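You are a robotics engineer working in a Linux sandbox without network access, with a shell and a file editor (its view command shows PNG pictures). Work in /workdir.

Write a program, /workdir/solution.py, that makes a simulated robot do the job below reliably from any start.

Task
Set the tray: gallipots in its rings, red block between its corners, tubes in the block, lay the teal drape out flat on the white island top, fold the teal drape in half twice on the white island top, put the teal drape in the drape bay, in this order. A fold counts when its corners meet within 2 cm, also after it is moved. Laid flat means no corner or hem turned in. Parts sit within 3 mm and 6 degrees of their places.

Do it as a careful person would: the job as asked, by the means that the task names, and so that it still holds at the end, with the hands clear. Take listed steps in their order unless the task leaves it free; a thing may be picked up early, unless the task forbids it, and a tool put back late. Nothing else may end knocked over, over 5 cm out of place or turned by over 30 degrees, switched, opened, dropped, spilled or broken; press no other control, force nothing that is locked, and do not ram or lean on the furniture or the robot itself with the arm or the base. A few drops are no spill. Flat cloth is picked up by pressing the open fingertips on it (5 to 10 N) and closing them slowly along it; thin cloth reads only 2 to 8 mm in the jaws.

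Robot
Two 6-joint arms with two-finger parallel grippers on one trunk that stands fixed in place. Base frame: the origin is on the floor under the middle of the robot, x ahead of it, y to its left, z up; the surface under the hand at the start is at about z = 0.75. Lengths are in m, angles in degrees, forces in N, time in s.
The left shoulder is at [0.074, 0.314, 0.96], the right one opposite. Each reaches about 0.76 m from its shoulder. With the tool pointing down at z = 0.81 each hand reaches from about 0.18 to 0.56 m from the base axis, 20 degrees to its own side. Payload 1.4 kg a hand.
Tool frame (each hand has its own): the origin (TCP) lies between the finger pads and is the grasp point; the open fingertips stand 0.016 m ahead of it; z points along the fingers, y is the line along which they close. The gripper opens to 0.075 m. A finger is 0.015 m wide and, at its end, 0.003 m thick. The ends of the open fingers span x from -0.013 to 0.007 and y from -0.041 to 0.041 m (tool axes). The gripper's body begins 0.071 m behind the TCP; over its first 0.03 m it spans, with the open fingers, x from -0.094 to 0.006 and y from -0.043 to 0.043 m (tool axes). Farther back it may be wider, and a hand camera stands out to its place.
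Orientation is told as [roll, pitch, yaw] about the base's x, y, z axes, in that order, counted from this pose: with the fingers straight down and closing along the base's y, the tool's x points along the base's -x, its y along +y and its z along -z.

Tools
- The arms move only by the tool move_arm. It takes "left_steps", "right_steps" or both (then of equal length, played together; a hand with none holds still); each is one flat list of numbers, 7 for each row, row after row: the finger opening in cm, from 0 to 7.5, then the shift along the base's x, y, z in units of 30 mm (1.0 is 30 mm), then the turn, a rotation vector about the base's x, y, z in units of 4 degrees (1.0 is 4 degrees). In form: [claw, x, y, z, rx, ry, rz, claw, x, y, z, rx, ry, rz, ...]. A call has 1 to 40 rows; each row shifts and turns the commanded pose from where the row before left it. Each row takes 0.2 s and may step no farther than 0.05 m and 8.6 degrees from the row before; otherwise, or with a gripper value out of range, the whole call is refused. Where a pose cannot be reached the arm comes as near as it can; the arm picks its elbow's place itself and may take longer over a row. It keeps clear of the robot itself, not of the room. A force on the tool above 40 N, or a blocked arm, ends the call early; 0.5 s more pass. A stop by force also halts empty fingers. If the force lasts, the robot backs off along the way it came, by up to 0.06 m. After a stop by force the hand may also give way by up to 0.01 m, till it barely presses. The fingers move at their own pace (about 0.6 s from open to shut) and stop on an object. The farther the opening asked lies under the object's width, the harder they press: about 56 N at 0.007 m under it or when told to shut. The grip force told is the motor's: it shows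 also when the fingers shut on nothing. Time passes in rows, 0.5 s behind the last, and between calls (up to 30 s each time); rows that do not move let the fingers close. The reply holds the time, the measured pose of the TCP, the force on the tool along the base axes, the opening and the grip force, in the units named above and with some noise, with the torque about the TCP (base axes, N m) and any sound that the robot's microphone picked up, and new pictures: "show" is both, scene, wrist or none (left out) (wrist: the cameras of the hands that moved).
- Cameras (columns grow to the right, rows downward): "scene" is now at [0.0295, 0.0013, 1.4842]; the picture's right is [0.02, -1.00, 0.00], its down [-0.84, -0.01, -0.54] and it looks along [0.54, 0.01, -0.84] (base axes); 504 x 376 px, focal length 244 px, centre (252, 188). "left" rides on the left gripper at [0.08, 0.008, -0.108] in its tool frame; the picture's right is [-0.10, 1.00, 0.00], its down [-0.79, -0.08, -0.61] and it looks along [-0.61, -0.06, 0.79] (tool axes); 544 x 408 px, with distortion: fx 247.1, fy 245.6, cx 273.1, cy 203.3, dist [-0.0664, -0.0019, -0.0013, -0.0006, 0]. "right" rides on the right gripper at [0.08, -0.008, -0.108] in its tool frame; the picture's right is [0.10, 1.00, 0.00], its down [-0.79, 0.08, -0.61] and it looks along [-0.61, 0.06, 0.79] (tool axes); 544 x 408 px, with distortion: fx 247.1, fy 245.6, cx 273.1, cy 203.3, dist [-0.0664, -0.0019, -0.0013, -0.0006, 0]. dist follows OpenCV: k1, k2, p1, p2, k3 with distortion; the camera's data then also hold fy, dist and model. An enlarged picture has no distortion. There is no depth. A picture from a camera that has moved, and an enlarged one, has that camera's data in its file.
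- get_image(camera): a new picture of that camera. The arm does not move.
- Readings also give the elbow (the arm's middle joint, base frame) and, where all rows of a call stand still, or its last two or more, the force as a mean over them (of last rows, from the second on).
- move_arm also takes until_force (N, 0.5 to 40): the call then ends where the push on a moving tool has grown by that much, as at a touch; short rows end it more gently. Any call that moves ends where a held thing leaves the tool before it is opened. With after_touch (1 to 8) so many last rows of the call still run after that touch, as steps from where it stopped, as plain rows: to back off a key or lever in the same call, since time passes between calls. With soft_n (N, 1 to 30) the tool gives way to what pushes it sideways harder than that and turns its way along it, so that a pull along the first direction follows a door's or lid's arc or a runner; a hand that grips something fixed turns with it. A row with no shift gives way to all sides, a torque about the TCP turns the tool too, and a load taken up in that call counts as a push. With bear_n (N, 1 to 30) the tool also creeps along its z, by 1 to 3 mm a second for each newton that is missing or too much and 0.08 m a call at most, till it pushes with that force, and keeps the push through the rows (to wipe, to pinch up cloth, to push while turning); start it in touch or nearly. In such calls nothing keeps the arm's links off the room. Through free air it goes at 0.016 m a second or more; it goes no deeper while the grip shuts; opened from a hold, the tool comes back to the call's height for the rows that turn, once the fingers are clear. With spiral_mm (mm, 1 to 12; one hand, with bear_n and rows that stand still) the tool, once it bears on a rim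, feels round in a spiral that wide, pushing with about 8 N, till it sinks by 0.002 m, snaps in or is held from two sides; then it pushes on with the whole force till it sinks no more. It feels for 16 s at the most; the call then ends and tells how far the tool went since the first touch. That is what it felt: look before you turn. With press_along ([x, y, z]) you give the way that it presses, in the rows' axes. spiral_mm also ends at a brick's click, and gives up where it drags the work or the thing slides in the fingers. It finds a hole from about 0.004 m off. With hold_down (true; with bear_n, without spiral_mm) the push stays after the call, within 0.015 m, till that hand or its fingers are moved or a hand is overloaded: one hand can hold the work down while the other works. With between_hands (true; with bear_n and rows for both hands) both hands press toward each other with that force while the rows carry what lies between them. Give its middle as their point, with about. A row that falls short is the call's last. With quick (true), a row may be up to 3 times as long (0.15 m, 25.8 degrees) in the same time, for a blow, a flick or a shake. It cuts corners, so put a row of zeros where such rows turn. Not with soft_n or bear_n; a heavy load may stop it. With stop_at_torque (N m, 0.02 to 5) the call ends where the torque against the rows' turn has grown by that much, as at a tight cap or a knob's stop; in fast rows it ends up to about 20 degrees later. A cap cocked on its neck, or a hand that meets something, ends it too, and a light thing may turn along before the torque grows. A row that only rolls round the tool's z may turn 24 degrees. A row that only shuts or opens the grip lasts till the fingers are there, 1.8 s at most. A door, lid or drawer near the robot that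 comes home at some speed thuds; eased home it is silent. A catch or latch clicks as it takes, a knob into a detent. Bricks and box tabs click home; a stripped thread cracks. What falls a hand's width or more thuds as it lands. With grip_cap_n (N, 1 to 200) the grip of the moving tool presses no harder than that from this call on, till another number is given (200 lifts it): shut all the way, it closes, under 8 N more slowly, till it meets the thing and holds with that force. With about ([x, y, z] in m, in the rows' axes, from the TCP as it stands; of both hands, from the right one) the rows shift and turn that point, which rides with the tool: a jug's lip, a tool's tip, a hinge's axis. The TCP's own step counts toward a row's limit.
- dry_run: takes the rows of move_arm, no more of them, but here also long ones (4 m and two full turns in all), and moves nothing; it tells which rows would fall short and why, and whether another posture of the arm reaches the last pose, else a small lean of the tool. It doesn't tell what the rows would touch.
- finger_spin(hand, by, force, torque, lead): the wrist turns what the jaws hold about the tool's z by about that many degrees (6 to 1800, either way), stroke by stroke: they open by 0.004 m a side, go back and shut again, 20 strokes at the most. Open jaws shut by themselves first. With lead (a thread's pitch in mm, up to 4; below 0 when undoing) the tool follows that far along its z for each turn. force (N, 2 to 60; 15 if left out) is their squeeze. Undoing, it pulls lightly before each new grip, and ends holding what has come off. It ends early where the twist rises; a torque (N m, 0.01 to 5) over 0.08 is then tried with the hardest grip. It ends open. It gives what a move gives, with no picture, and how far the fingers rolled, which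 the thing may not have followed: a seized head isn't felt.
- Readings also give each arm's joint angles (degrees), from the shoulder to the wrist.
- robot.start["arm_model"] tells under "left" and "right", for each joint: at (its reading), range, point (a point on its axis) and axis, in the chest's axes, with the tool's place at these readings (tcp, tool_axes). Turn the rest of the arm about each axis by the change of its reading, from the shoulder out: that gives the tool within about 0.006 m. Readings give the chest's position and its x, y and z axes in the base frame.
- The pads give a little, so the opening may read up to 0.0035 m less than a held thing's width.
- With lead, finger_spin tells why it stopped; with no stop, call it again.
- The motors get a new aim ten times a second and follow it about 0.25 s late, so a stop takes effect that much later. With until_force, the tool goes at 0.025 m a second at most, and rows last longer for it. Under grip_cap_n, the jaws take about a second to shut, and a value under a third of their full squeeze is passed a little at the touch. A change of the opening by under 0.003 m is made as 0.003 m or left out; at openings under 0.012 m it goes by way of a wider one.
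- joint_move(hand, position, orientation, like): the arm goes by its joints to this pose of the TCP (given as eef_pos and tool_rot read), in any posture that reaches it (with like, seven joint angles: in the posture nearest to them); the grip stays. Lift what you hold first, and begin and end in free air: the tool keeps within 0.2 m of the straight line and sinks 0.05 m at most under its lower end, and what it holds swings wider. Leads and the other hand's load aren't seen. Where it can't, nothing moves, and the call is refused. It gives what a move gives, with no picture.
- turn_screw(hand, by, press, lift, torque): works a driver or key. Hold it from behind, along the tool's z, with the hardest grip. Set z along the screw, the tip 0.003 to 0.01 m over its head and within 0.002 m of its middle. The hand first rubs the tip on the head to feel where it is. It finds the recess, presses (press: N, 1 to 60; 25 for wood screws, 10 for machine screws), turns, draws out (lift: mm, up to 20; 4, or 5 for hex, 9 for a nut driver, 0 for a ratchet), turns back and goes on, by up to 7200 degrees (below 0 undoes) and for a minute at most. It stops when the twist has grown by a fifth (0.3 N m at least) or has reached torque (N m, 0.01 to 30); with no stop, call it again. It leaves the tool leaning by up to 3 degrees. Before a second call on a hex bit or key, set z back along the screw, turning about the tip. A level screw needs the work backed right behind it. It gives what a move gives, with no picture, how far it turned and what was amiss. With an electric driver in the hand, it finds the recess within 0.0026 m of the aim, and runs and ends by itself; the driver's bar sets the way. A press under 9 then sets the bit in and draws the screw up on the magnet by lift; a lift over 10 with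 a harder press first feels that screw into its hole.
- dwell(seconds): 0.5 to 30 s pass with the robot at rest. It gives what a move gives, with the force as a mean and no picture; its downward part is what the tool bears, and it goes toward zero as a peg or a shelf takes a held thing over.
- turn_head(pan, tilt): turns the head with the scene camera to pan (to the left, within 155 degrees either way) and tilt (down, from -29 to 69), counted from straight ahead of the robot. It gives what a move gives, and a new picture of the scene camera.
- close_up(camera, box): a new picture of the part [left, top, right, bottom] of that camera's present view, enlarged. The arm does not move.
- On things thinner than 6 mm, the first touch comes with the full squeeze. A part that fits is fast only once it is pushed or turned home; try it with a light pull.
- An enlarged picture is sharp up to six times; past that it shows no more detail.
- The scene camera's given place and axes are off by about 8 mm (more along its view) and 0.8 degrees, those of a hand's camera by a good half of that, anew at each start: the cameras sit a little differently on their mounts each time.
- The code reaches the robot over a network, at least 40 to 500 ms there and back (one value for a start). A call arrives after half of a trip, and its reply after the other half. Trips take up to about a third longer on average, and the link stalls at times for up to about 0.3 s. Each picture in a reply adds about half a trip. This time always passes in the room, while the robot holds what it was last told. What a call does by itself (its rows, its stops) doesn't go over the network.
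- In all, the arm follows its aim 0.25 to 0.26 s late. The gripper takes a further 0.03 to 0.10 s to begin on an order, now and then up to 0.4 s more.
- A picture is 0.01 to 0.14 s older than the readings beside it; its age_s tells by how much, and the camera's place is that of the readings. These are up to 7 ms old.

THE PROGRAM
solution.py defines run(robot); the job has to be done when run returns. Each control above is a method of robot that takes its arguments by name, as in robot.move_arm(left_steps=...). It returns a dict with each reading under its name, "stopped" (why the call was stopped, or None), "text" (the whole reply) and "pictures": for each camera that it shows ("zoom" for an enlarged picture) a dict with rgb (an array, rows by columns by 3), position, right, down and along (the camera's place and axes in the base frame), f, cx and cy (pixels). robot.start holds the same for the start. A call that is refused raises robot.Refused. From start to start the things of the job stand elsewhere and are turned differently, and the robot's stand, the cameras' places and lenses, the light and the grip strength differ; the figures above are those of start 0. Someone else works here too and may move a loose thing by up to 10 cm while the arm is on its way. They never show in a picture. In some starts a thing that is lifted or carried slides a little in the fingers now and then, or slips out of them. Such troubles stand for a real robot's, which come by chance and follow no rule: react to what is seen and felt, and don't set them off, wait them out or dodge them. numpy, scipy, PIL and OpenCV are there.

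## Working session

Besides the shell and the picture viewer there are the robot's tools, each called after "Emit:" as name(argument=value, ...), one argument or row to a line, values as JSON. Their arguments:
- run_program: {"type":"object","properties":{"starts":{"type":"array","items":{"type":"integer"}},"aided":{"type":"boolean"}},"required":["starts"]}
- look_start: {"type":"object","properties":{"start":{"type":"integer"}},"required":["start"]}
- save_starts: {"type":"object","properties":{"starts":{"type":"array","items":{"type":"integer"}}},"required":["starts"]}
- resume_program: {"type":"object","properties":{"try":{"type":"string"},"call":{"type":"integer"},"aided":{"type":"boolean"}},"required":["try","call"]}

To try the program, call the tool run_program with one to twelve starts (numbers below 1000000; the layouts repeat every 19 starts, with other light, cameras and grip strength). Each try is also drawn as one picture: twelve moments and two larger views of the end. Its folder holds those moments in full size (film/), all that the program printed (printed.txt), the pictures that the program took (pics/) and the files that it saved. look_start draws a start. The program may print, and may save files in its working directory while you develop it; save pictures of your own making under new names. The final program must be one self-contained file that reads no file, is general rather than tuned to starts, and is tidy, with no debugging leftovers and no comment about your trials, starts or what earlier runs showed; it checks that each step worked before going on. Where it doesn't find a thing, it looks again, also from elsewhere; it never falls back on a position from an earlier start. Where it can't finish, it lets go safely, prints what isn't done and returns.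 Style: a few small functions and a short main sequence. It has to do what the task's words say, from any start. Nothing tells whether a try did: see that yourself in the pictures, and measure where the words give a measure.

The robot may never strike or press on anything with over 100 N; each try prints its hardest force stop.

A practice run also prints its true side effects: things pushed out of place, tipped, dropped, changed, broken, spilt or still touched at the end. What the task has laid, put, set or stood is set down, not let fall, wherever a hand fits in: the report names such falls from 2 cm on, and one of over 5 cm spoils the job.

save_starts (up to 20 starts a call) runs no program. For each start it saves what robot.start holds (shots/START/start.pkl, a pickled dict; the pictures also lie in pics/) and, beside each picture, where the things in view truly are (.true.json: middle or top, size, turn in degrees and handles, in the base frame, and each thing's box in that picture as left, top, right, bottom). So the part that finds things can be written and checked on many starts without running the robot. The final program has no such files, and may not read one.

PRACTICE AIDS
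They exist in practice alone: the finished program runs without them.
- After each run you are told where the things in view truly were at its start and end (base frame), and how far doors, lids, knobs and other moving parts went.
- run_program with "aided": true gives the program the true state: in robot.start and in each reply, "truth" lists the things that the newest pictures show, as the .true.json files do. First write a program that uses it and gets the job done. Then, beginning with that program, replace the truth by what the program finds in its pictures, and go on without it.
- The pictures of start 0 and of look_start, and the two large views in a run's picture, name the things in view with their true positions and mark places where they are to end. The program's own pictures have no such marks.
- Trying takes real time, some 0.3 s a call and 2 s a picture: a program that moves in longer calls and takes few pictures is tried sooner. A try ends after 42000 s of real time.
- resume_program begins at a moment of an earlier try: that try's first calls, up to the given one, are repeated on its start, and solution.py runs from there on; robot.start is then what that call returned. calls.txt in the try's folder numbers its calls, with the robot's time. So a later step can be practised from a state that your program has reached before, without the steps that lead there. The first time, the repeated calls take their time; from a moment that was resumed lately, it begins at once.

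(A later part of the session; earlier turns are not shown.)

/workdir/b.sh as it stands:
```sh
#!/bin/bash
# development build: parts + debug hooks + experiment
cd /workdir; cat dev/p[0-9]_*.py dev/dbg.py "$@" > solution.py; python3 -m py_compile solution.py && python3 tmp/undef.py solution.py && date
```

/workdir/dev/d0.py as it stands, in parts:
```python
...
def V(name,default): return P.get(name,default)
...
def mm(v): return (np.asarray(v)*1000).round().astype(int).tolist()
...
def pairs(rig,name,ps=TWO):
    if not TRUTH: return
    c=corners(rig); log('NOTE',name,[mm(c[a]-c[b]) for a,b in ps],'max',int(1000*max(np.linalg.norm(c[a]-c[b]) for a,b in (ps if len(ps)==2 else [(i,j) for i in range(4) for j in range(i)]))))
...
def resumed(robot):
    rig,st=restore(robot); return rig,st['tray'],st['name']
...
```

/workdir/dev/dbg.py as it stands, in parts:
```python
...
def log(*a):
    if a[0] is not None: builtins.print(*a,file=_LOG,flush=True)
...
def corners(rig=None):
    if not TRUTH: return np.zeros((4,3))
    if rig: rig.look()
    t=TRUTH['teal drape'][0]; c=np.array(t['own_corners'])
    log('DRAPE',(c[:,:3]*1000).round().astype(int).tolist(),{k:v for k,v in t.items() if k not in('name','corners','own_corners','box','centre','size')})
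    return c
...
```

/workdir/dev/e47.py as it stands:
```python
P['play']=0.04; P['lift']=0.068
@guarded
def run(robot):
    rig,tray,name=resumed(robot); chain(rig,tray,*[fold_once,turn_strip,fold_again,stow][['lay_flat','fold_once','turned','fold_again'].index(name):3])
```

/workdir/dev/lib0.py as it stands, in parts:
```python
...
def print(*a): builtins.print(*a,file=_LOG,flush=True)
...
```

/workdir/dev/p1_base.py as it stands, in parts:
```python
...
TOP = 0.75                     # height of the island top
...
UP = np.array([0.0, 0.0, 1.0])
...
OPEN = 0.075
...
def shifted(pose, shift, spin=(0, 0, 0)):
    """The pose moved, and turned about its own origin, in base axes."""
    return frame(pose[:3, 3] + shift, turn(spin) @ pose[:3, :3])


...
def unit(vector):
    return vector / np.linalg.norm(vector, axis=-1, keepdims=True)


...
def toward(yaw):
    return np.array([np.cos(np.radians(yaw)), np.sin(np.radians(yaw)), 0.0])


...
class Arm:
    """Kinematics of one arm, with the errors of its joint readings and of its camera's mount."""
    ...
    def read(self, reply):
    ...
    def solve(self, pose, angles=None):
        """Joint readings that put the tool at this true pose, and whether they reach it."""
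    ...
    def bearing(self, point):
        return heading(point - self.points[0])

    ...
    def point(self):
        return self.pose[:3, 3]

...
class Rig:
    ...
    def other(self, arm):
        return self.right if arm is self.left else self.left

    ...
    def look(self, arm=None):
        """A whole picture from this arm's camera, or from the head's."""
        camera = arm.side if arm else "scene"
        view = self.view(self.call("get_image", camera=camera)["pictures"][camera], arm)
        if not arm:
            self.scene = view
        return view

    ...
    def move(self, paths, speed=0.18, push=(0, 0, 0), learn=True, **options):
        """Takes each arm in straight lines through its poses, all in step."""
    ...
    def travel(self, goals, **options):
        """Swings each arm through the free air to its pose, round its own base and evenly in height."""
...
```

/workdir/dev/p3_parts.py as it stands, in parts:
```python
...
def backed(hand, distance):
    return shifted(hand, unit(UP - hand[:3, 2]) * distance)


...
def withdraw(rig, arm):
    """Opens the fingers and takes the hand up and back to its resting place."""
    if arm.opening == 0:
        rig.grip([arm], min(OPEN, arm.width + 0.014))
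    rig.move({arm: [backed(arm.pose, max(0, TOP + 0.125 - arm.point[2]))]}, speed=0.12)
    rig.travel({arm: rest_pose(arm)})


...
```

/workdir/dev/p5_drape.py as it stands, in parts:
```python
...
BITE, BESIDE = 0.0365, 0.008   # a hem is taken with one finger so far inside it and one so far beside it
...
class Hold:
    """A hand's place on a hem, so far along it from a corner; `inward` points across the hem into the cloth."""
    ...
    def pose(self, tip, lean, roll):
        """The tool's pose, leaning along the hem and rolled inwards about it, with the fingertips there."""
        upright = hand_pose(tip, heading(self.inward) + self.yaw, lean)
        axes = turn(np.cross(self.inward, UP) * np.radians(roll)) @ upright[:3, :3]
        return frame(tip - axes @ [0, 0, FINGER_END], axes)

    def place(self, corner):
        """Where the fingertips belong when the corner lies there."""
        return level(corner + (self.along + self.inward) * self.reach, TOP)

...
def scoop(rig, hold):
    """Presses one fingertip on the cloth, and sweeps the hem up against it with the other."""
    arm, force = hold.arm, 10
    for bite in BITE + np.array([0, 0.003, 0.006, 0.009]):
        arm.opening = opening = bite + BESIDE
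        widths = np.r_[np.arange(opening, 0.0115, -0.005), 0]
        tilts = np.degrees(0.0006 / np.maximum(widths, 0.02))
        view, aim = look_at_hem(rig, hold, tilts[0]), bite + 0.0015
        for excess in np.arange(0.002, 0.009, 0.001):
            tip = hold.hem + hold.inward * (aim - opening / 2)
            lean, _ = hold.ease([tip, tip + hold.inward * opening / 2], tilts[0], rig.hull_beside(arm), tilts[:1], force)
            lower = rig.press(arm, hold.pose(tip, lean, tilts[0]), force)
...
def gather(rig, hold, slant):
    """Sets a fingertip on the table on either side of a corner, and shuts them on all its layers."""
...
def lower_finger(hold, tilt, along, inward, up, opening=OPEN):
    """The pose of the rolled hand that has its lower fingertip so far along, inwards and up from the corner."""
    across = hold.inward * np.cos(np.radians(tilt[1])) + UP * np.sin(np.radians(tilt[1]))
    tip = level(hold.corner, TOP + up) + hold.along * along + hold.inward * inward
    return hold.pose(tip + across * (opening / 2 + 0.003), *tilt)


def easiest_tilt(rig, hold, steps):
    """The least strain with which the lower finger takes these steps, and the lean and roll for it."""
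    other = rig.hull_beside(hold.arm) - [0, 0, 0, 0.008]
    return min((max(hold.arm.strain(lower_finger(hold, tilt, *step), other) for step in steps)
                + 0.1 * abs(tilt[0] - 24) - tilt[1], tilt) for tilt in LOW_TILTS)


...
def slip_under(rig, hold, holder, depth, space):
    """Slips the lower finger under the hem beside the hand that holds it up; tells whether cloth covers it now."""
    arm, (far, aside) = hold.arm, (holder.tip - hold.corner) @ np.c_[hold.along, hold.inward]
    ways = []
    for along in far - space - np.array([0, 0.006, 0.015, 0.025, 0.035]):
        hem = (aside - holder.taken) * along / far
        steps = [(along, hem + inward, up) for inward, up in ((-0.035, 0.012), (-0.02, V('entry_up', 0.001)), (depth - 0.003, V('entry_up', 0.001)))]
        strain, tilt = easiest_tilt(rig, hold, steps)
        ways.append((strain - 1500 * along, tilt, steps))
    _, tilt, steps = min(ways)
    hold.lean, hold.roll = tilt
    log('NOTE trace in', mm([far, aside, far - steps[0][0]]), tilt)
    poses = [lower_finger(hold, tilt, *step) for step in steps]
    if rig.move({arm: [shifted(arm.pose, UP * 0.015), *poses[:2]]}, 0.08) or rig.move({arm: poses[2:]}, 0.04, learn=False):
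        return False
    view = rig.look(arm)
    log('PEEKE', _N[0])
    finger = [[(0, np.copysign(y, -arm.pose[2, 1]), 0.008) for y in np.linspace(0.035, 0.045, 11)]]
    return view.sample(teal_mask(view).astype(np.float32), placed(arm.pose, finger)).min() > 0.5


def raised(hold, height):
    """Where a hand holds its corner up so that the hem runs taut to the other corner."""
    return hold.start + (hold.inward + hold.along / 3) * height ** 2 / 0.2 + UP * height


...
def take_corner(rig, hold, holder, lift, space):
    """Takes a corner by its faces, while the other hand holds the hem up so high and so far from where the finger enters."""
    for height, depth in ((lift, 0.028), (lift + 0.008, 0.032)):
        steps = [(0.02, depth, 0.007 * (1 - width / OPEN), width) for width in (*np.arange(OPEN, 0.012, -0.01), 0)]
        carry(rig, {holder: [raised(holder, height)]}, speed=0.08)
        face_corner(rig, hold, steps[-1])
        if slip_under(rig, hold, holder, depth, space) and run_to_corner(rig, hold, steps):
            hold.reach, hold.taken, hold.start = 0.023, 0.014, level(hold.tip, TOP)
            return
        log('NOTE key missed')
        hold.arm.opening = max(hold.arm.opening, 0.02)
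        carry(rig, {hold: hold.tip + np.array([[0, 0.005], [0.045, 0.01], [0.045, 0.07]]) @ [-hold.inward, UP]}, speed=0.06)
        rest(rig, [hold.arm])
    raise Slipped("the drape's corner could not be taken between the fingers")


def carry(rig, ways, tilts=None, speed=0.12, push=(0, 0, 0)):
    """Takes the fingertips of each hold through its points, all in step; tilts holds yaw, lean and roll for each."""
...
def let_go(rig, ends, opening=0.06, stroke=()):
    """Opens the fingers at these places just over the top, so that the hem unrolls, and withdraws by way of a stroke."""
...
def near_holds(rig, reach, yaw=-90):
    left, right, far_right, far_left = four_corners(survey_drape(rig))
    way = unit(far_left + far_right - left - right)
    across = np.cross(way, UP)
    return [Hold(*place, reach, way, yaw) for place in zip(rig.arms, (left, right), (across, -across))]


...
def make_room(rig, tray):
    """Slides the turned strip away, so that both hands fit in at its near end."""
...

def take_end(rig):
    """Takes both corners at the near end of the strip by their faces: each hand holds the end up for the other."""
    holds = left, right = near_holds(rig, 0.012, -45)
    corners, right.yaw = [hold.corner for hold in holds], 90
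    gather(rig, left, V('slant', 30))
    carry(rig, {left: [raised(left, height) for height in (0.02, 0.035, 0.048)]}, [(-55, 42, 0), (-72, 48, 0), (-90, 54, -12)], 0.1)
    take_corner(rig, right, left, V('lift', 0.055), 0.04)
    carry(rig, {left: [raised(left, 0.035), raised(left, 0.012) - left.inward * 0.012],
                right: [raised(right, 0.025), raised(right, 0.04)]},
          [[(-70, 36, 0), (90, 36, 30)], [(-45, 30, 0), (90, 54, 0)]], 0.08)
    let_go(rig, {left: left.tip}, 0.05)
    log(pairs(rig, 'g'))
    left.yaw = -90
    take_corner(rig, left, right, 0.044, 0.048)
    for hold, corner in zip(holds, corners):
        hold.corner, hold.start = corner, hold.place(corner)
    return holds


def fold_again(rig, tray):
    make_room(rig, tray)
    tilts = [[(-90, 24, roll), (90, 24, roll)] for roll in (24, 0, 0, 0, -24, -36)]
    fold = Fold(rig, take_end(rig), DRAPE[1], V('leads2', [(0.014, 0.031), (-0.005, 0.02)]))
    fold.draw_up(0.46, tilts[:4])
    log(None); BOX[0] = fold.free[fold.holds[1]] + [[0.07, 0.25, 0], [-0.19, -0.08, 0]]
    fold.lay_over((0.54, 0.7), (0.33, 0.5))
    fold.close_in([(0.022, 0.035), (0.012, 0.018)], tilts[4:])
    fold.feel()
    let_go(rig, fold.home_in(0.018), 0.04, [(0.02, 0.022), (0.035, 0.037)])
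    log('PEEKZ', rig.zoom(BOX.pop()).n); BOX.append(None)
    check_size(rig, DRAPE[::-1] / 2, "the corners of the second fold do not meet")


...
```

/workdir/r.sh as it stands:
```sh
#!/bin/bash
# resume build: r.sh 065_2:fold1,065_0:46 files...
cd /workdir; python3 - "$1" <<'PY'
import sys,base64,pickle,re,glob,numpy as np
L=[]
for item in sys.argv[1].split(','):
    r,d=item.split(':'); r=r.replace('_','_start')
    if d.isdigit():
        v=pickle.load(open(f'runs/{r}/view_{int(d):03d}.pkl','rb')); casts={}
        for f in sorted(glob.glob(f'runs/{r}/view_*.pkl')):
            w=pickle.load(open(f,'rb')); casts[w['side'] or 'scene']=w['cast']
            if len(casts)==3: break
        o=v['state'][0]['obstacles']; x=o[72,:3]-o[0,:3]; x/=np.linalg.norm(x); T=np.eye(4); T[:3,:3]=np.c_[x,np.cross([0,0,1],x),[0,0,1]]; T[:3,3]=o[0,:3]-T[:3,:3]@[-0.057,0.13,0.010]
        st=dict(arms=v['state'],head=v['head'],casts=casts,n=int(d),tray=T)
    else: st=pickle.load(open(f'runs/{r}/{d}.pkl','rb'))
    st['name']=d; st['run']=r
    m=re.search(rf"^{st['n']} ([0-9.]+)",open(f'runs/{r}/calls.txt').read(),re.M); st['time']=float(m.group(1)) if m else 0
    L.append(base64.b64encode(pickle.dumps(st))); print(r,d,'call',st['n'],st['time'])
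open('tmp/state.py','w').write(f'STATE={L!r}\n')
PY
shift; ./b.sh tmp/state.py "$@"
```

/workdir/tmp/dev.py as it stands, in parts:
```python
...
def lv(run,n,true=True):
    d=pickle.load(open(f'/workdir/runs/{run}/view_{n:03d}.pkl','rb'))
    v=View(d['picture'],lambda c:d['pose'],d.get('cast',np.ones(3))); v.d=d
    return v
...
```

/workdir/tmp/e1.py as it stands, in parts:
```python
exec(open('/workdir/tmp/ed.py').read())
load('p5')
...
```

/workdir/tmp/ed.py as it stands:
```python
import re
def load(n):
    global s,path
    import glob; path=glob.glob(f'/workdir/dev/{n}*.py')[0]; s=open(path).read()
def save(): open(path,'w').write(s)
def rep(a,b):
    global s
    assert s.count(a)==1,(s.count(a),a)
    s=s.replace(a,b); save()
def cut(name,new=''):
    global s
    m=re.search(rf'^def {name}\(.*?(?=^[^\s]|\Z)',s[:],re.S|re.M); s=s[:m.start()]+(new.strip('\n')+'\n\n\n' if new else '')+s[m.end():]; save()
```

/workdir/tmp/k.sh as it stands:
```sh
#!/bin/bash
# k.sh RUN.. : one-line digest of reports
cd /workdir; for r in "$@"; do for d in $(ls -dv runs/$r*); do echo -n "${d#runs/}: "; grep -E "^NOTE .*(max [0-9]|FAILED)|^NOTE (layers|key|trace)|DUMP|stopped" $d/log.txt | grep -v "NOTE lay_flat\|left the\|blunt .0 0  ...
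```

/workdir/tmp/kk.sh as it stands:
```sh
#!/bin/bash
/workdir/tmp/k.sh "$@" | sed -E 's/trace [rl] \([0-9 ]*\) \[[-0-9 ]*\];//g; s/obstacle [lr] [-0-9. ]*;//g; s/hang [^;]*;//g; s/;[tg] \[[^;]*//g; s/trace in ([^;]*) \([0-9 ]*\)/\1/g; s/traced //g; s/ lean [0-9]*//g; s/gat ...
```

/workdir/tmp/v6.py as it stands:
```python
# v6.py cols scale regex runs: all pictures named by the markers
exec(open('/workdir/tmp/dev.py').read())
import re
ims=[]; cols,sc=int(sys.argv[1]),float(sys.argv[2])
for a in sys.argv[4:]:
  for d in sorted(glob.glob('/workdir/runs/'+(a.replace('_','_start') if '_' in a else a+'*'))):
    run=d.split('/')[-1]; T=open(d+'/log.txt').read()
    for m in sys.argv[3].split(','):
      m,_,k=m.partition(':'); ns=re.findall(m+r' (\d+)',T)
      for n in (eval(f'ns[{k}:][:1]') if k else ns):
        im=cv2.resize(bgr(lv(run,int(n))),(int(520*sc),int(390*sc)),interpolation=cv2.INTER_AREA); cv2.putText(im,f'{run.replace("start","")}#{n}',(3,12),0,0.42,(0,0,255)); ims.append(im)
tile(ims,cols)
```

View /workdir/tmp/m.png

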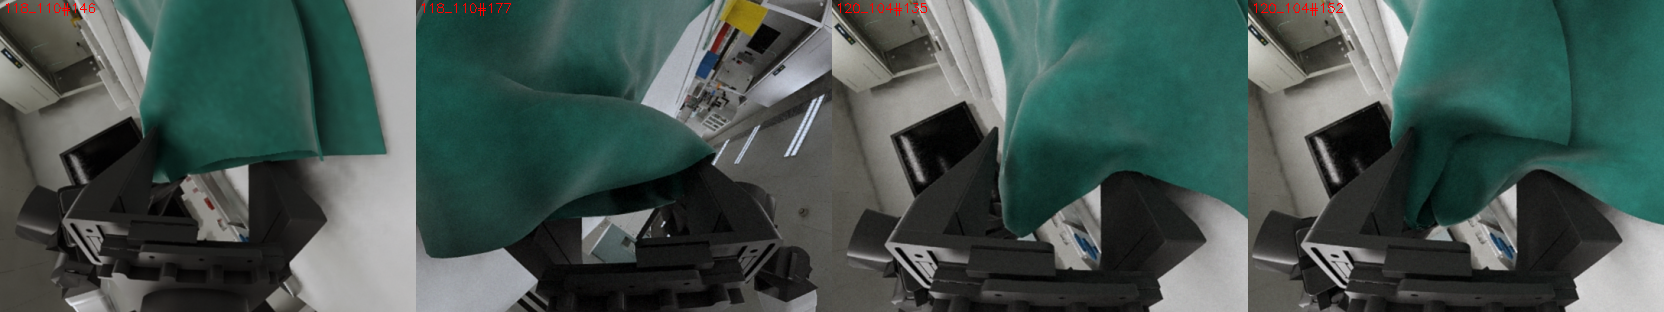

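```bash
cd /workdir && sed -i "s/V('entry_up', 0.001)/V('entry_up', 0.008)/g; s/((-0.035, 0.012), (-0.02, V/((-0.035, 0.015), (-0.018, V/" dev/p5_drape.py && cat > dev/e49.py <<'EOF'
P['play']=0.04
@guarded
def run(robot):
    rig,tray,name=resumed(robot); make_room(rig,tray)
    left,right=near_holds(rig,0.012,-45); right.yaw=90
    gather(rig,left,30)
    carry(rig, {left: [raised(left, height) for height in (0.02, 0.035, 0.048)]}, [(-55, 42, 0), (-72, 48, 0), (-90, 54, -12)], 0.1)
    carry(rig,{left:[raised(left,0.055)]},speed=0.08)
    step=(0.135,-0.055,0.012); _,tilt=easiest_tilt(rig,right,[step]); rig.right.opening=OPEN
    rig.travel({rig.right:lower_finger(right,tilt,0.01,-0.055,0.05)}); rig.move({rig.right:[lower_finger(right,tilt,*step)]})
    for h,i,a,yaw,lean,roll in [(55,15,5,-90,54,-12),(55,15,5,-90,54,-40),(55,15,5,-90,66,-12),(55,15,5,-115,54,-12),(45,15,-12,-90,54,-12),(45,-10,-16,-90,54,-36),(45,30,-20,-90,54,-12),(45,15,-20,-90,54,24)]:
        carry(rig,{left:[left.start+np.array([h,i,a])/1000@[UP,left.inward,left.along]]},[(yaw,lean,roll)],0.08)
        log('PEEKE',rig.look(rig.right).n); pairs(rig,'key'); log('NOTE key C',mm(corners()[2]-right.corner),mm(left.tip-right.corner),rig.left.pose[:3,2].round(2))
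EOF
./r.sh 116_100:turned,116_110:turned,116_104:turned,116_111:turned,116_82:turned,116_98:turned,116_113:turned,116_108:turned dev/d0.py dev/e49.py >/dev/null
```

```text
(no output)
```

Emit:
resume_program(
  try="116_start104",
  call=103,
  aided=true,
)

```text
start 104: the program ran to its end; ended at 266 s after 50 calls; force stops 0; side effects: et drape is still touched; picture: runs/121_start104/film.png
truly, at the start (base frame, m): steel gallipot middle [0.295, 0.306, 0.765], turned -78.0 degrees; steel gallipot middle [0.361, 0.283, 0.765], turned -91.0 degrees; red tube block middle [0.435, 0.279, 0.764], turned -99.0 degrees; flushing tube middle [0.529, 0.255, 0.794], turned -75.0 degrees; flushing tube middle [0.571, 0.266, 0.794], turned -75.0 degrees; teal drape middle [0.462, -0.344, 0.756], its own corners [[0.314, -0.248, 0.751], [0.423, -0.584, 0.751], [0.583, -0.43, 0.751], [0.482, -0.108, 0.751]], 48% lying open; white island top top [0.475, -0.265, 0.75], turned -90.0 degrees; drape bay top [0.486, 0.08, 0.754], turned -90.0 degrees; transfer tray middle [0.428, 0.08, 0.76], turned -90.0 degrees; island labels drawer middle [0.36, 0.015, 0.617], slid to 0.0 (shut 0.0, open 0.361); white tube stand middle [0.55, 0.261, 0.763], turned -75.0 degrees
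truly, at the end (base frame, m): red tube block middle [0.435, 0.279, 0.764], turned -99.0 degrees; teal drape middle [0.563, -0.222, 0.756], its own corners [[0.733, -0.324, 0.769], [0.38, -0.3, 0.762], [0.381, -0.307, 0.755], [0.738, -0.328, 0.751]], 48% lying open; white island top top [0.475, -0.265, 0.75], turned -90.0 degrees; drape bay top [0.486, 0.08, 0.754], turned -90.0 degrees; transfer tray middle [0.428, 0.08, 0.76], turned -90.0 degrees; island labels drawer middle [0.36, 0.015, 0.617], slid to 0.0 (shut 0.0, open 0.361); island fourth cable flap middle [0.808, -0.112, 0.742], turned to -0.0 degrees (shut 0.0, open 95.0); island denuding drawer middle [0.36, -0.595, 0.617], slid to 0.0 (shut 0.0, open 0.361)
truly, parts that move: island labels drawer slides from 0 (shut) to 361 (open) mm: 0 at the start, 0 to 0 on the way, 0 at the end; island denuding drawer slides from 0 (shut) to 361 (open) mm: 0 at the start, 0 to 0 on the way, 0 at the end; island fourth cable flap turns from 0 (shut) to 95 (open) degrees: -0 at the start, -0 to -0 on the way, -0 at the end; island third cable flap turns from 0 (shut) to 95 (open) degrees: -0 at the start, -0 to -0 on the way, -0 at the end
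```

```bash
cd /workdir && tmp/kk.sh 121; python3 tmp/v6.py 4 0.9 PEEKE 121
```

```text
121_104: G 2 [12. 10.];[-5 4 18,1 3 10] max 19;C [-21 26 -1,17 186 53,-0.12 -0.8 -0.58];[-5 5 18,0 3 9] max 19;C [-23 29 -1,18 185 55,-0.25 -0.86 -0.44];[-5 5 18,0 5 9] max 19;C [-23 29 -1,17 185 49,-0.09 -0.91 -0.4 ];[-5 5 18,0 6 10] max 19;C [-26 27 -1,17 186 53,-0.28 -0.73 -0.62];[-5 5 18,0 8 10] max 19;C [-26 28 -1,16 201 43,-0.13 -0.81 -0.57];[-5 5 18,0 9 11] max 19;C [-42 33 -1,-7 206 43,-0.35 -0.81 -0.48];[-5 5 18,1 7 5] max 19;C [-39 43 14,30 210 42,-0.13 -0.81 -0.58];[-5 4 18,-1 7 7] max 19;C [-41 43 3,16 211 42, 0.05 -0.81 -0.58];
```

View /workdir/tmp/m.png

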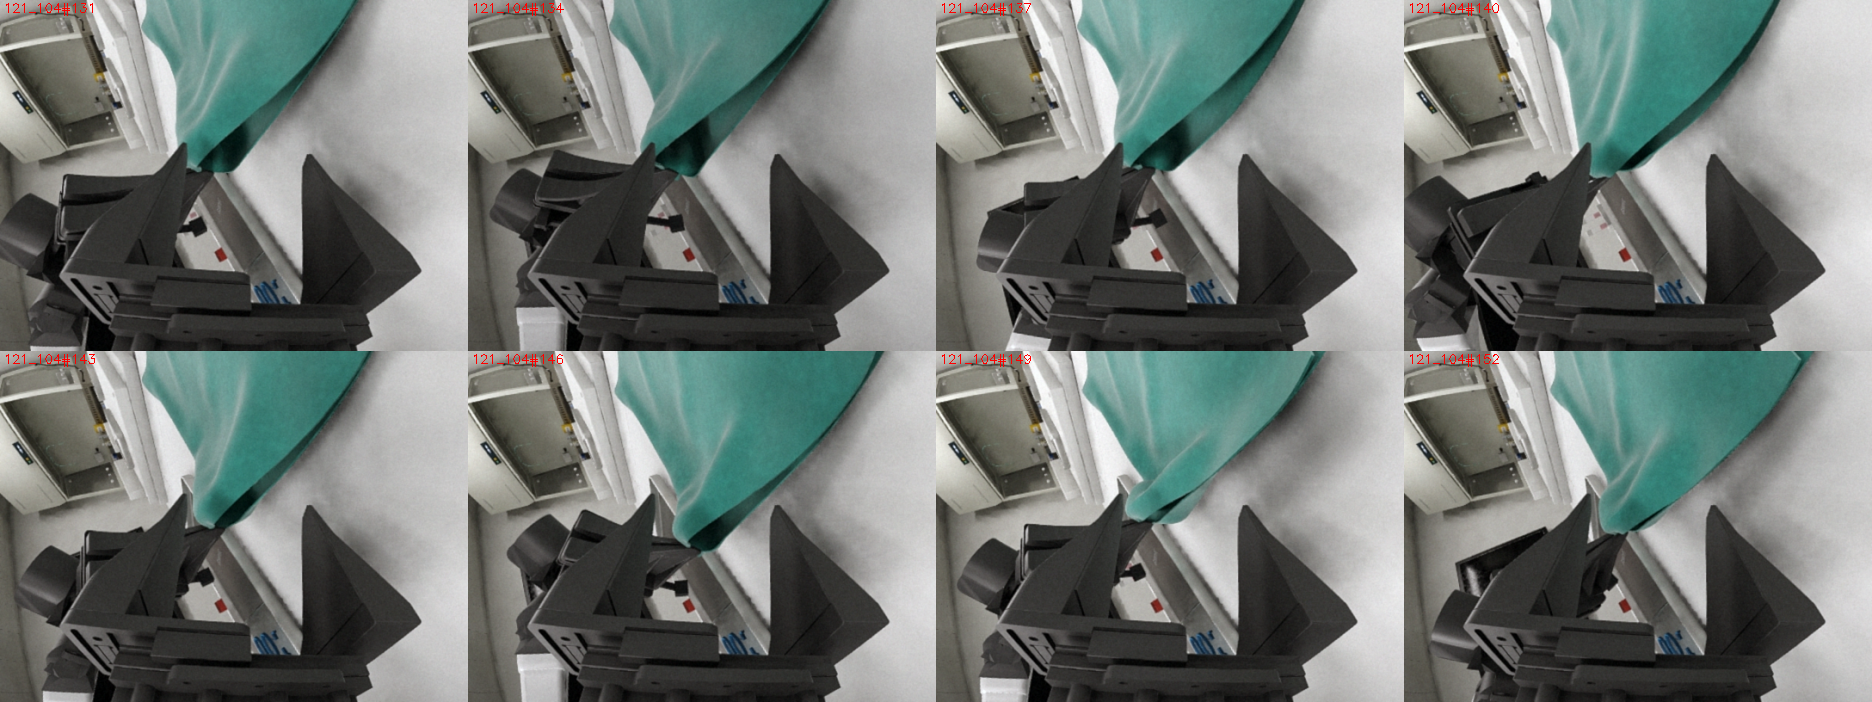

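```bash
cd /workdir && grep -n "scoop(" dev/e*.py tmp/p5_0*.py tmp/p5_old.py tmp/p5_before_merge.py | cut -c1-220 | head -50; ls *.md notes* tmp/*.md tmp/*.txt 2>/dev/null
```

```text
dev/e10.py:7:    p=scoop(rig,{R:(e,v,heading(u),0)},0.04,0.007,10)[R]
dev/e11.py:1:def tryscoop(rig,a,e,n,tilt,force,opening,out=0.006,end_tilt=None,steps=5):
dev/e11.py:44:        tryscoop(rig,R,level(mr+v*s,TOP),-u,tilt,force,op,end_tilt=et)
dev/e11.py:45:    tryscoop(rig,R,level(mr-u*0.1,TOP),v,3,18,0.045)
dev/e30.py:4:    L=Hold(rig.left,left,across,0.03,way,-1,lean=25); scoop(rig,L,2,0.03,12)
tmp/p5_036.py:63:def scoop(rig, hold, tilt):
tmp/p5_036.py:130:        scoop(rig, hold, 1)
tmp/p5_036.py:159:        scoop(rig, hold, tilt)
tmp/p5_036.py:202:    scoop(rig, hold, 3)
tmp/p5_065.py:65:def scoop(rig, hold, tilt, bite, force):
tmp/p5_065.py:235:        scoop(rig, hold, 1, 0.029, 10)
tmp/p5_065.py:309:        scoop(rig, hold, 1, 0.028, 10)
tmp/p5_065.py:327:        scoop(rig, corner, 5.5, bite, 20)
tmp/p5_065.py:337:    scoop(rig, crease, 5.5, 0.03, 14)
tmp/p5_065.py:404:    scoop(rig, hold, 6, 0.035, 12)
tmp/p5_070.py:69:def scoop(rig, hold, tilt, bite, force):
tmp/p5_070.py:245:        scoop(rig, hold, 1, 0.029, 10)
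tmp/p5_070.py:283:        scoop(rig, hold, 1, 0.028, 10) if layers == 1 else gather(rig, hold)
tmp/p5_075.py:68:def scoop(rig, hold, tilt, bite, force):
tmp/p5_075.py:222:        scoop(rig, hold, 1, 0.029, 10)
tmp/p5_078.py:68:def scoop(rig, hold, tilt, bite, force):
tmp/p5_078.py:215:        scoop(rig, hold, 1, 0.029, 10)
tmp/p5_078.py:254:        scoop(rig, hold, 1, 0.028, 10)
tmp/p5_078.py:313:        scoop(rig, right, 5, 0.036, 20)
tmp/p5_078.py:319:    scoop(rig, left, 2, 0.03, 12)
tmp/p5_081.py:68:def scoop(rig, hold, bite, thickness=0.0006, least=0.0008):
tmp/p5_081.py:218:        scoop(rig, hold, 0.035)
tmp/p5_081.py:283:        scoop(rig, hold, P['bite'])
tmp/p5_081.py:332:    scoop(rig, right, P['bite2'], P['thick'], 0.003)
tmp/p5_081.py:333:    scoop(rig, left, 0.035, 0.0015)
tmp/p5_081b.py:68:def scoop(rig, hold, bite, thickness=0.0006, least=0.0008):
tmp/p5_081b.py:218:        scoop(rig, hold, 0.035)
tmp/p5_081b.py:283:        scoop(rig, hold, P['bite'])
tmp/p5_081b.py:332:    scoop(rig, right, P['bite2'], P['thick'], 0.003)
tmp/p5_081b.py:333:    scoop(rig, left, 0.035, 0.0015)
tmp/p5_old.py:67:def scoop(rig, hold, tilt, bite, force=PRESS):
tmp/p5_old.py:199:        scoop(rig, hold, 1, 0.029)
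tmp/p5_before_merge.py:69:def scoop(rig, hold):
tmp/p5_before_merge.py:275:        scoop(rig, hold)
tmp/p5_before_merge.py:388:        scoop(rig, hold)
tmp/o.txt
```

```bash
cd /workdir; cat dev/e30.py; sed -n 325,345p tmp/p5_081b.py; sed -n 312,345p tmp/p5_065.py
```

```text
def fold2(rig,tray,depth=0.012,H=0.03,ahead=-0.022):
    left,right,across,way=near_corners(rig); bc(rig,'before')
    R=Hold(rig.right,right,-across,0.014,way,0.5,lean=40); gather(rig,R,depth); bc(rig,'gathered',R); wpeek(rig,rig.right)
    L=Hold(rig.left,left,across,0.03,way,-1,lean=25); scoop(rig,L,2,0.03,12)
    holds=[L,R]; near=right[0]; back=0.235-near; half=DRAPE[1]/2-0.03; far=0.42; high=DRAPE[1]+0.28-far
    for dx,z,R.side,R.lean in ((0,0.035,0.5,15),(0,0.07,0.25,-10),(back,half,0,-30),(back,high,0,-30),(back+0.02,half,-0.25,-35)):
        carry(rig,{h:[h.start+h.along*0.004+way*dx+UP*z] for h in holds})
        if z==high: bc(rig,'high',R); wpeek(rig,rig.right,r=0.08)
    free={h:h.corner+way*(far+0.02-near) for h in holds}; L.roll=-12; R.side=-0.5
    def ends(): return {L:level(free[L]+L.along*(L.reach+0.004)-way*(L.taken+0.003),TOP),R:level(free[R]+R.along*0.018+way*ahead,TOP)}
    for stages in ([],[(0.5,0.68),(0.27,0.44)],[(0.1,0.3)]):
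        if stages: carry(rig,{h:e+half*np.array(stages)@[-way,UP] for h,e in ends().items()},speed=0.1)
        for h in holds[::-1]:
            c=sight_corner(teal_outline(rig.look(h.arm)),free[h],h.along,-way,0.06); note_free(h,c,free)
            if c is not None: free[h]=c
        if True: free[R]=level(corners(rig)[3],CLOTH)
    e=ends(); carry(rig,{L:[e[L]+UP*0.02],R:[e[R]+UP*H]},speed=0.08)
    bc(rig,'over',R); pairs(None,'over',FOUR); wpeek(rig,rig.right,r=0.07); log('NOTE key axis',rig.right.pose[:3,2])
    v=rig.look(rig.left); log('PEEK',v.n)
    rig.grip([rig.right],0.06,3); pairs(rig,'opened',FOUR); wpeek(rig,rig.right,r=0.07)
    R.lean=0; carry(rig,{R:[R.tip+UP*0.04-R.along*0.02]}); rest(rig,[rig.right])
    tip_over(rig,[L])
@guarded
def run(robot):
    rig,tray=begin(robot); set_tubes(rig,tray); PROBE[0]=False
    if AT[0]=='pressed': turn_strip(rig,tray); report(rig,'turned',tray)
    fold2(rig,tray); report(rig,'fold2',tray,FOUR); log('PEEK',_N[0])
    far = max(0.46, tray[0, 3] + 0.145)
    fold(rig, holds, DRAPE[0], far, [(90, 0, roll) for roll in (0, 0, 0, 0, -18, -30)])


def fold_again(rig, tray):
    holds = left, right = near_holds(rig, (0.03, P['r2']), (-90, 90))
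    left.lean = right.lean = 30
    scoop(rig, right, P['bite2'], P['thick'], 0.003)
    scoop(rig, left, 0.035, 0.0015)
    left.lead, right.lead = (0.004, 0.012), (0.006, 0.006)
    fold(rig, holds, DRAPE[1], 0.47, [(90, 24, roll) for roll in (0, 0, 0, 0, -18, -30)])


def press_crease(rig):
    """Presses the open fingertips on the crease, all along it."""
    points = survey_drape(rig)
    left, right = four_corners(points)[:2]
    along, last = unit(right - left), apart(left, right) - OPEN - 0.016
    for start in np.unique(np.minimum([0, 0.025, 0.05, 0.15, 0.175, 0.2, last], last)):
        spot = left + along * (start + OPEN / 2 + 0.008)
        edge = sight_hem(points, spot, np.cross(UP, along))


def took_both_layers(rig, hold):
    """Lifts the corner a little, and tells whether bare table shows where it lay."""
    carry(rig, {hold: [hold.start + UP * 0.05 + hold.inward * 0.025]}, [12], speed=0.06)
    view = rig.look(hold.arm)
    spots = hold.corner + grid_of([0.006, 0.012, 0.018], [0.006, 0.012, 0.018], 0) @ [hold.inward, hold.along, UP]
    log('NOTE layers', view.sample(teal_mask(view).astype(np.float32), spots).mean(), view.n); corners()
    return view.sample(teal_mask(view).astype(np.float32), spots).mean() < 0.4


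def fold_again(rig, tray):
    for bite in (0.034, 0.042, 0.05, 0.042, 0.05):
        left, right, across, way = near_corners(rig)
        corner = Hold(rig.right, right, -across, 0.022, way, 1)
        scoop(rig, corner, 5.5, bite, 20)
        if took_both_layers(rig, corner):
            break
        carry(rig, {corner: [corner.start + UP * 0.02]}, speed=0.06)
        let_go(rig, [corner], CLOTH)
    else:
        raise Failed("the drape's lower layer could not be picked up")
    corner.lean = 25
    carry(rig, {corner: [corner.start + UP * 0.015]}, speed=0.06)
    crease = Hold(rig.left, left, across, 0.012, way, -1, lean=20)
    scoop(rig, crease, 5.5, 0.03, 14)
    corner.lean, crease.lean = 5, 25
    fold(rig, [crease, corner], DRAPE[1], max(0.425, tray[0, 3] + 0.1), (1, 0))


def iron(rig):
    """Pins the packet at its crease and strokes the top layer out over the corners."""
    left, right, corner, _ = four_corners(survey_drape(rig))
    way, across = unit(corner - right), unit(left - right)
```

```bash
cd /workdir
python3 - <<'EOF'
exec(open('tmp/ed.py').read())
load('p5')
rep('def scoop(rig, hold):','def scoop(rig, hold, least=BITE):')
rep('for bite in BITE + np.array','for bite in least + np.array')
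rep('''        hem = (aside - holder.taken) * along / far
''','''        hem = (aside - 0.014) * along / far
''')
cut('raised','''
def raised(holder, other, height):
    """Where a hand holds its corner up so that the hem runs taut to the other one."""
    return holder.start + (other.inward - other.along / 3) * height ** 2 / 0.2 + UP * height
''')
rep('[raised(holder, height)]','[raised(holder, hold, height)]')
cut('take_end','''
def take_end(rig):
    """Takes both corners at the near end of the strip by their faces: each hand holds the end up for the other."""
    holds = left, right = near_holds(rig, 0.012)
    corners, right.yaw = [hold.corner for hold in holds], 90
    crease = Hold(rig.left, left.corner, left.inward, V('crease_reach', 0.014), left.along, 90, 24)
    scoop(rig, crease, V('crease_bite', 0.022))
    log('NOTE key S', rig.left.width, crease.lean, mm([crease.taken, crease.reach])); log('PEEKS', rig.look(rig.left).n)
    carry(rig, {crease: [raised(crease, right, height) for height in (0.025, 0.045)]}, [(90, 12, 24), (90, 0, V('crease_roll', 54))], 0.1)
    take_corner(rig, right, crease, V('lift', 0.05), 0.04)
    carry(rig, {crease: [raised(crease, right, 0.035), raised(crease, right, 0.012) - left.inward * 0.012],
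                right: [raised(right, left, 0.025), raised(right, left, 0.04)]},
          [[(90, 0, 42), (90, 36, 30)], [(90, 12, 24), (90, 54, 0)]], 0.08)
    let_go(rig, {crease: crease.tip}, 0.05)
    log(pairs(rig, 'g'))
    take_corner(rig, left, right, 0.044, 0.048)
    for hold, corner in zip(holds, corners):
        hold.corner, hold.start = corner, hold.place(corner)
    return holds
''')
rep("[(0.014, 0.031), (-0.005, 0.02)]","[(0.014, 0.028), (-0.004, 0.017)]")
load('p3')
rep('''    rig.move({arm: [backed(arm.pose, max(0, TOP + 0.125 - arm.point[2]))]}, speed=0.12)
''','''    rise = max(0, TOP + 0.125 - arm.point[2])
    ways = [backed(arm.pose, rise), *(shifted(arm.pose, (UP - toward(arm.bearing(arm.point))) * rise * part) for part in (0.7, 0.3, 0))]
    rig.move({arm: [next((pose for pose in ways if arm.solve(pose, arm.angles)[1]), arm.pose)]}, speed=0.12)
''')
EOF
python3 - <<'EOF'
exec(open('/workdir/tmp/dev.py').read())
v=lv('116_start82',181)
for d in v.d['state']:
    a=Arm.__new__(Arm); a.__dict__.update(d)
    print(np.degrees(a.angles).round(),np.degrees(a.limits).round().T)
    rise=TOP+0.125-a.point[2]
    for p in [backed(a.pose,rise),*(shifted(a.pose,(UP-toward(a.bearing(a.point)))*rise*k) for k in(0.7,0.3))]:
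        q,ok=a.solve(p,a.angles); print(ok,np.degrees(q).round())
EOF
```

```text
[ 45.  74.  32.  60.  68. -41.] [[-144.  -84.   27.  -84.    6. -114.]
 [ 169.  114.  171.   84.  174.  114.]]
False [ 43.  70.  27.  79.  67. -43.]
True [ 44.  46.  69.  51.  67. -41.]
True [ 45.  60.  54.  53.  67. -41.]
[ -4.  56.  71.  77.  58. -90.] [[-144.  -84.   27.  -84.    6. -114.]
 [ 169.  114.  171.   84.  174.  114.]]
False [ -7.  56.  48.  84.  60. -93.]
True [ -6.  36.  92.  78.  59. -92.]
True [ -5.  47.  81.  76.  59. -91.]
```

```bash
cd /workdir && python3 - <<'EOF'
exec(open('tmp/ed.py').read())
load('p3')
rep('''    ways = [backed(arm.pose, rise), *(shifted(arm.pose, (UP - toward(arm.bearing(arm.point))) * rise * part) for part in (0.7, 0.3, 0))]
    rig.move({arm: [next((pose for pose in ways if arm.solve(pose, arm.angles)[1]), arm.pose)]}, speed=0.12)
''','''    pose = backed(arm.pose, rise)
    if not arm.solve(pose, arm.angles)[1]:
        pose = shifted(arm.pose, unit(UP - toward(arm.bearing(arm.point))) * rise)
    rig.move({arm: [pose]}, speed=0.12)
''')
EOF
sed -i "s/; P\['lift'\]=0.068//" dev/e47.py; ./r.sh 116_100:turned,116_110:turned,116_104:turned,116_111:turned,116_82:turned,116_98:turned,116_113:turned,116_108:turned dev/d0.py dev/e47.py | tail -1
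```

```text
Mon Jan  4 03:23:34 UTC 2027
```

Emit:
resume_program(
  try="116_start104",
  call=103,
  aided=true,
)

```text
start 104: the program ran to its end; ended at 325 s after 68 calls; force stops 0; side effects: et drape is still touched; picture: runs/122_start104/film.png
truly, at the start (base frame, m): steel gallipot middle [0.295, 0.306, 0.765], turned -78.0 degrees; steel gallipot middle [0.361, 0.283, 0.765], turned -91.0 degrees; red tube block middle [0.435, 0.279, 0.764], turned -99.0 degrees; flushing tube middle [0.529, 0.255, 0.794], turned -75.0 degrees; flushing tube middle [0.571, 0.266, 0.794], turned -75.0 degrees; teal drape middle [0.462, -0.344, 0.756], its own corners [[0.314, -0.248, 0.751], [0.423, -0.584, 0.751], [0.583, -0.43, 0.751], [0.482, -0.108, 0.751]], 48% lying open; white island top top [0.475, -0.265, 0.75], turned -90.0 degrees; drape bay top [0.486, 0.08, 0.754], turned -90.0 degrees; transfer tray middle [0.428, 0.08, 0.76], turned -90.0 degrees; island labels drawer middle [0.36, 0.015, 0.617], slid to 0.0 (shut 0.0, open 0.361); white tube stand middle [0.55, 0.261, 0.763], turned -75.0 degrees
truly, at the end (base frame, m): flushing tube middle [0.571, 0.266, 0.794], turned -75.0 degrees; teal drape middle [0.581, -0.243, 0.756], its own corners [[0.763, -0.329, 0.765], [0.406, -0.32, 0.761], [0.413, -0.354, 0.751], [0.77, -0.327, 0.751]], 49% lying open; white island top top [0.475, -0.265, 0.75], turned -90.0 degrees; drape bay top [0.486, 0.08, 0.754], turned -90.0 degrees; transfer tray middle [0.428, 0.08, 0.76], turned -90.0 degrees; island labels drawer middle [0.36, 0.015, 0.617], slid to 0.0 (shut 0.0, open 0.361); island denuding drawer middle [0.36, -0.595, 0.617], slid to 0.0 (shut 0.0, open 0.361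); island fourth cable flap middle [0.808, -0.112, 0.742], turned to -0.0 degrees (shut 0.0, open 95.0)
truly, parts that move: island labels drawer slides from 0 (shut) to 361 (open) mm: 0 at the start, 0 to 0 on the way, 0 at the end; island denuding drawer slides from 0 (shut) to 361 (open) mm: 0 at the start, 0 to 0 on the way, 0 at the end; island fourth cable flap turns from 0 (shut) to 95 (open) degrees: -0 at the start, -0 to -0 on the way, -0 at the end; island third cable flap turns from 0 (shut) to 95 (open) degrees: -0 at the start, -0 to -0 on the way, -0 at the end; island blocks drawer slides from 0 (shut) to 361 (open) mm: 0 at the start, 0 to 0 on the way, 0 at the end
```

```bash
cd /workdir && tmp/kk.sh 122; grep "NOTE press\|NOTE [tg] " runs/122*/log.txt; python3 tmp/v6.py 4 0.9 PEEKS,PEEK,PEEKE,PEEKW 122
```

```text
122_104: S 2 42 [29 12];[188 24 40];missed;[179 31 40];missed;FAILED Slipped("the drapes corner could not be taken between the fingers") fold_again 1828 take_end 1813 take_corner 1496;
NOTE press left -0.0029 lean 42 off 0.0047 J3 53
NOTE press left -0.0 lean 36 off -0.0001 J3 46
NOTE press left -0.0002 lean 42 off 0.0001 J3 54
NOTE press left 0.0005 lean 42 off 0.006 J3 55
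NOTE press left -0.0008 lean 42 off 0.0007 J3 55
```

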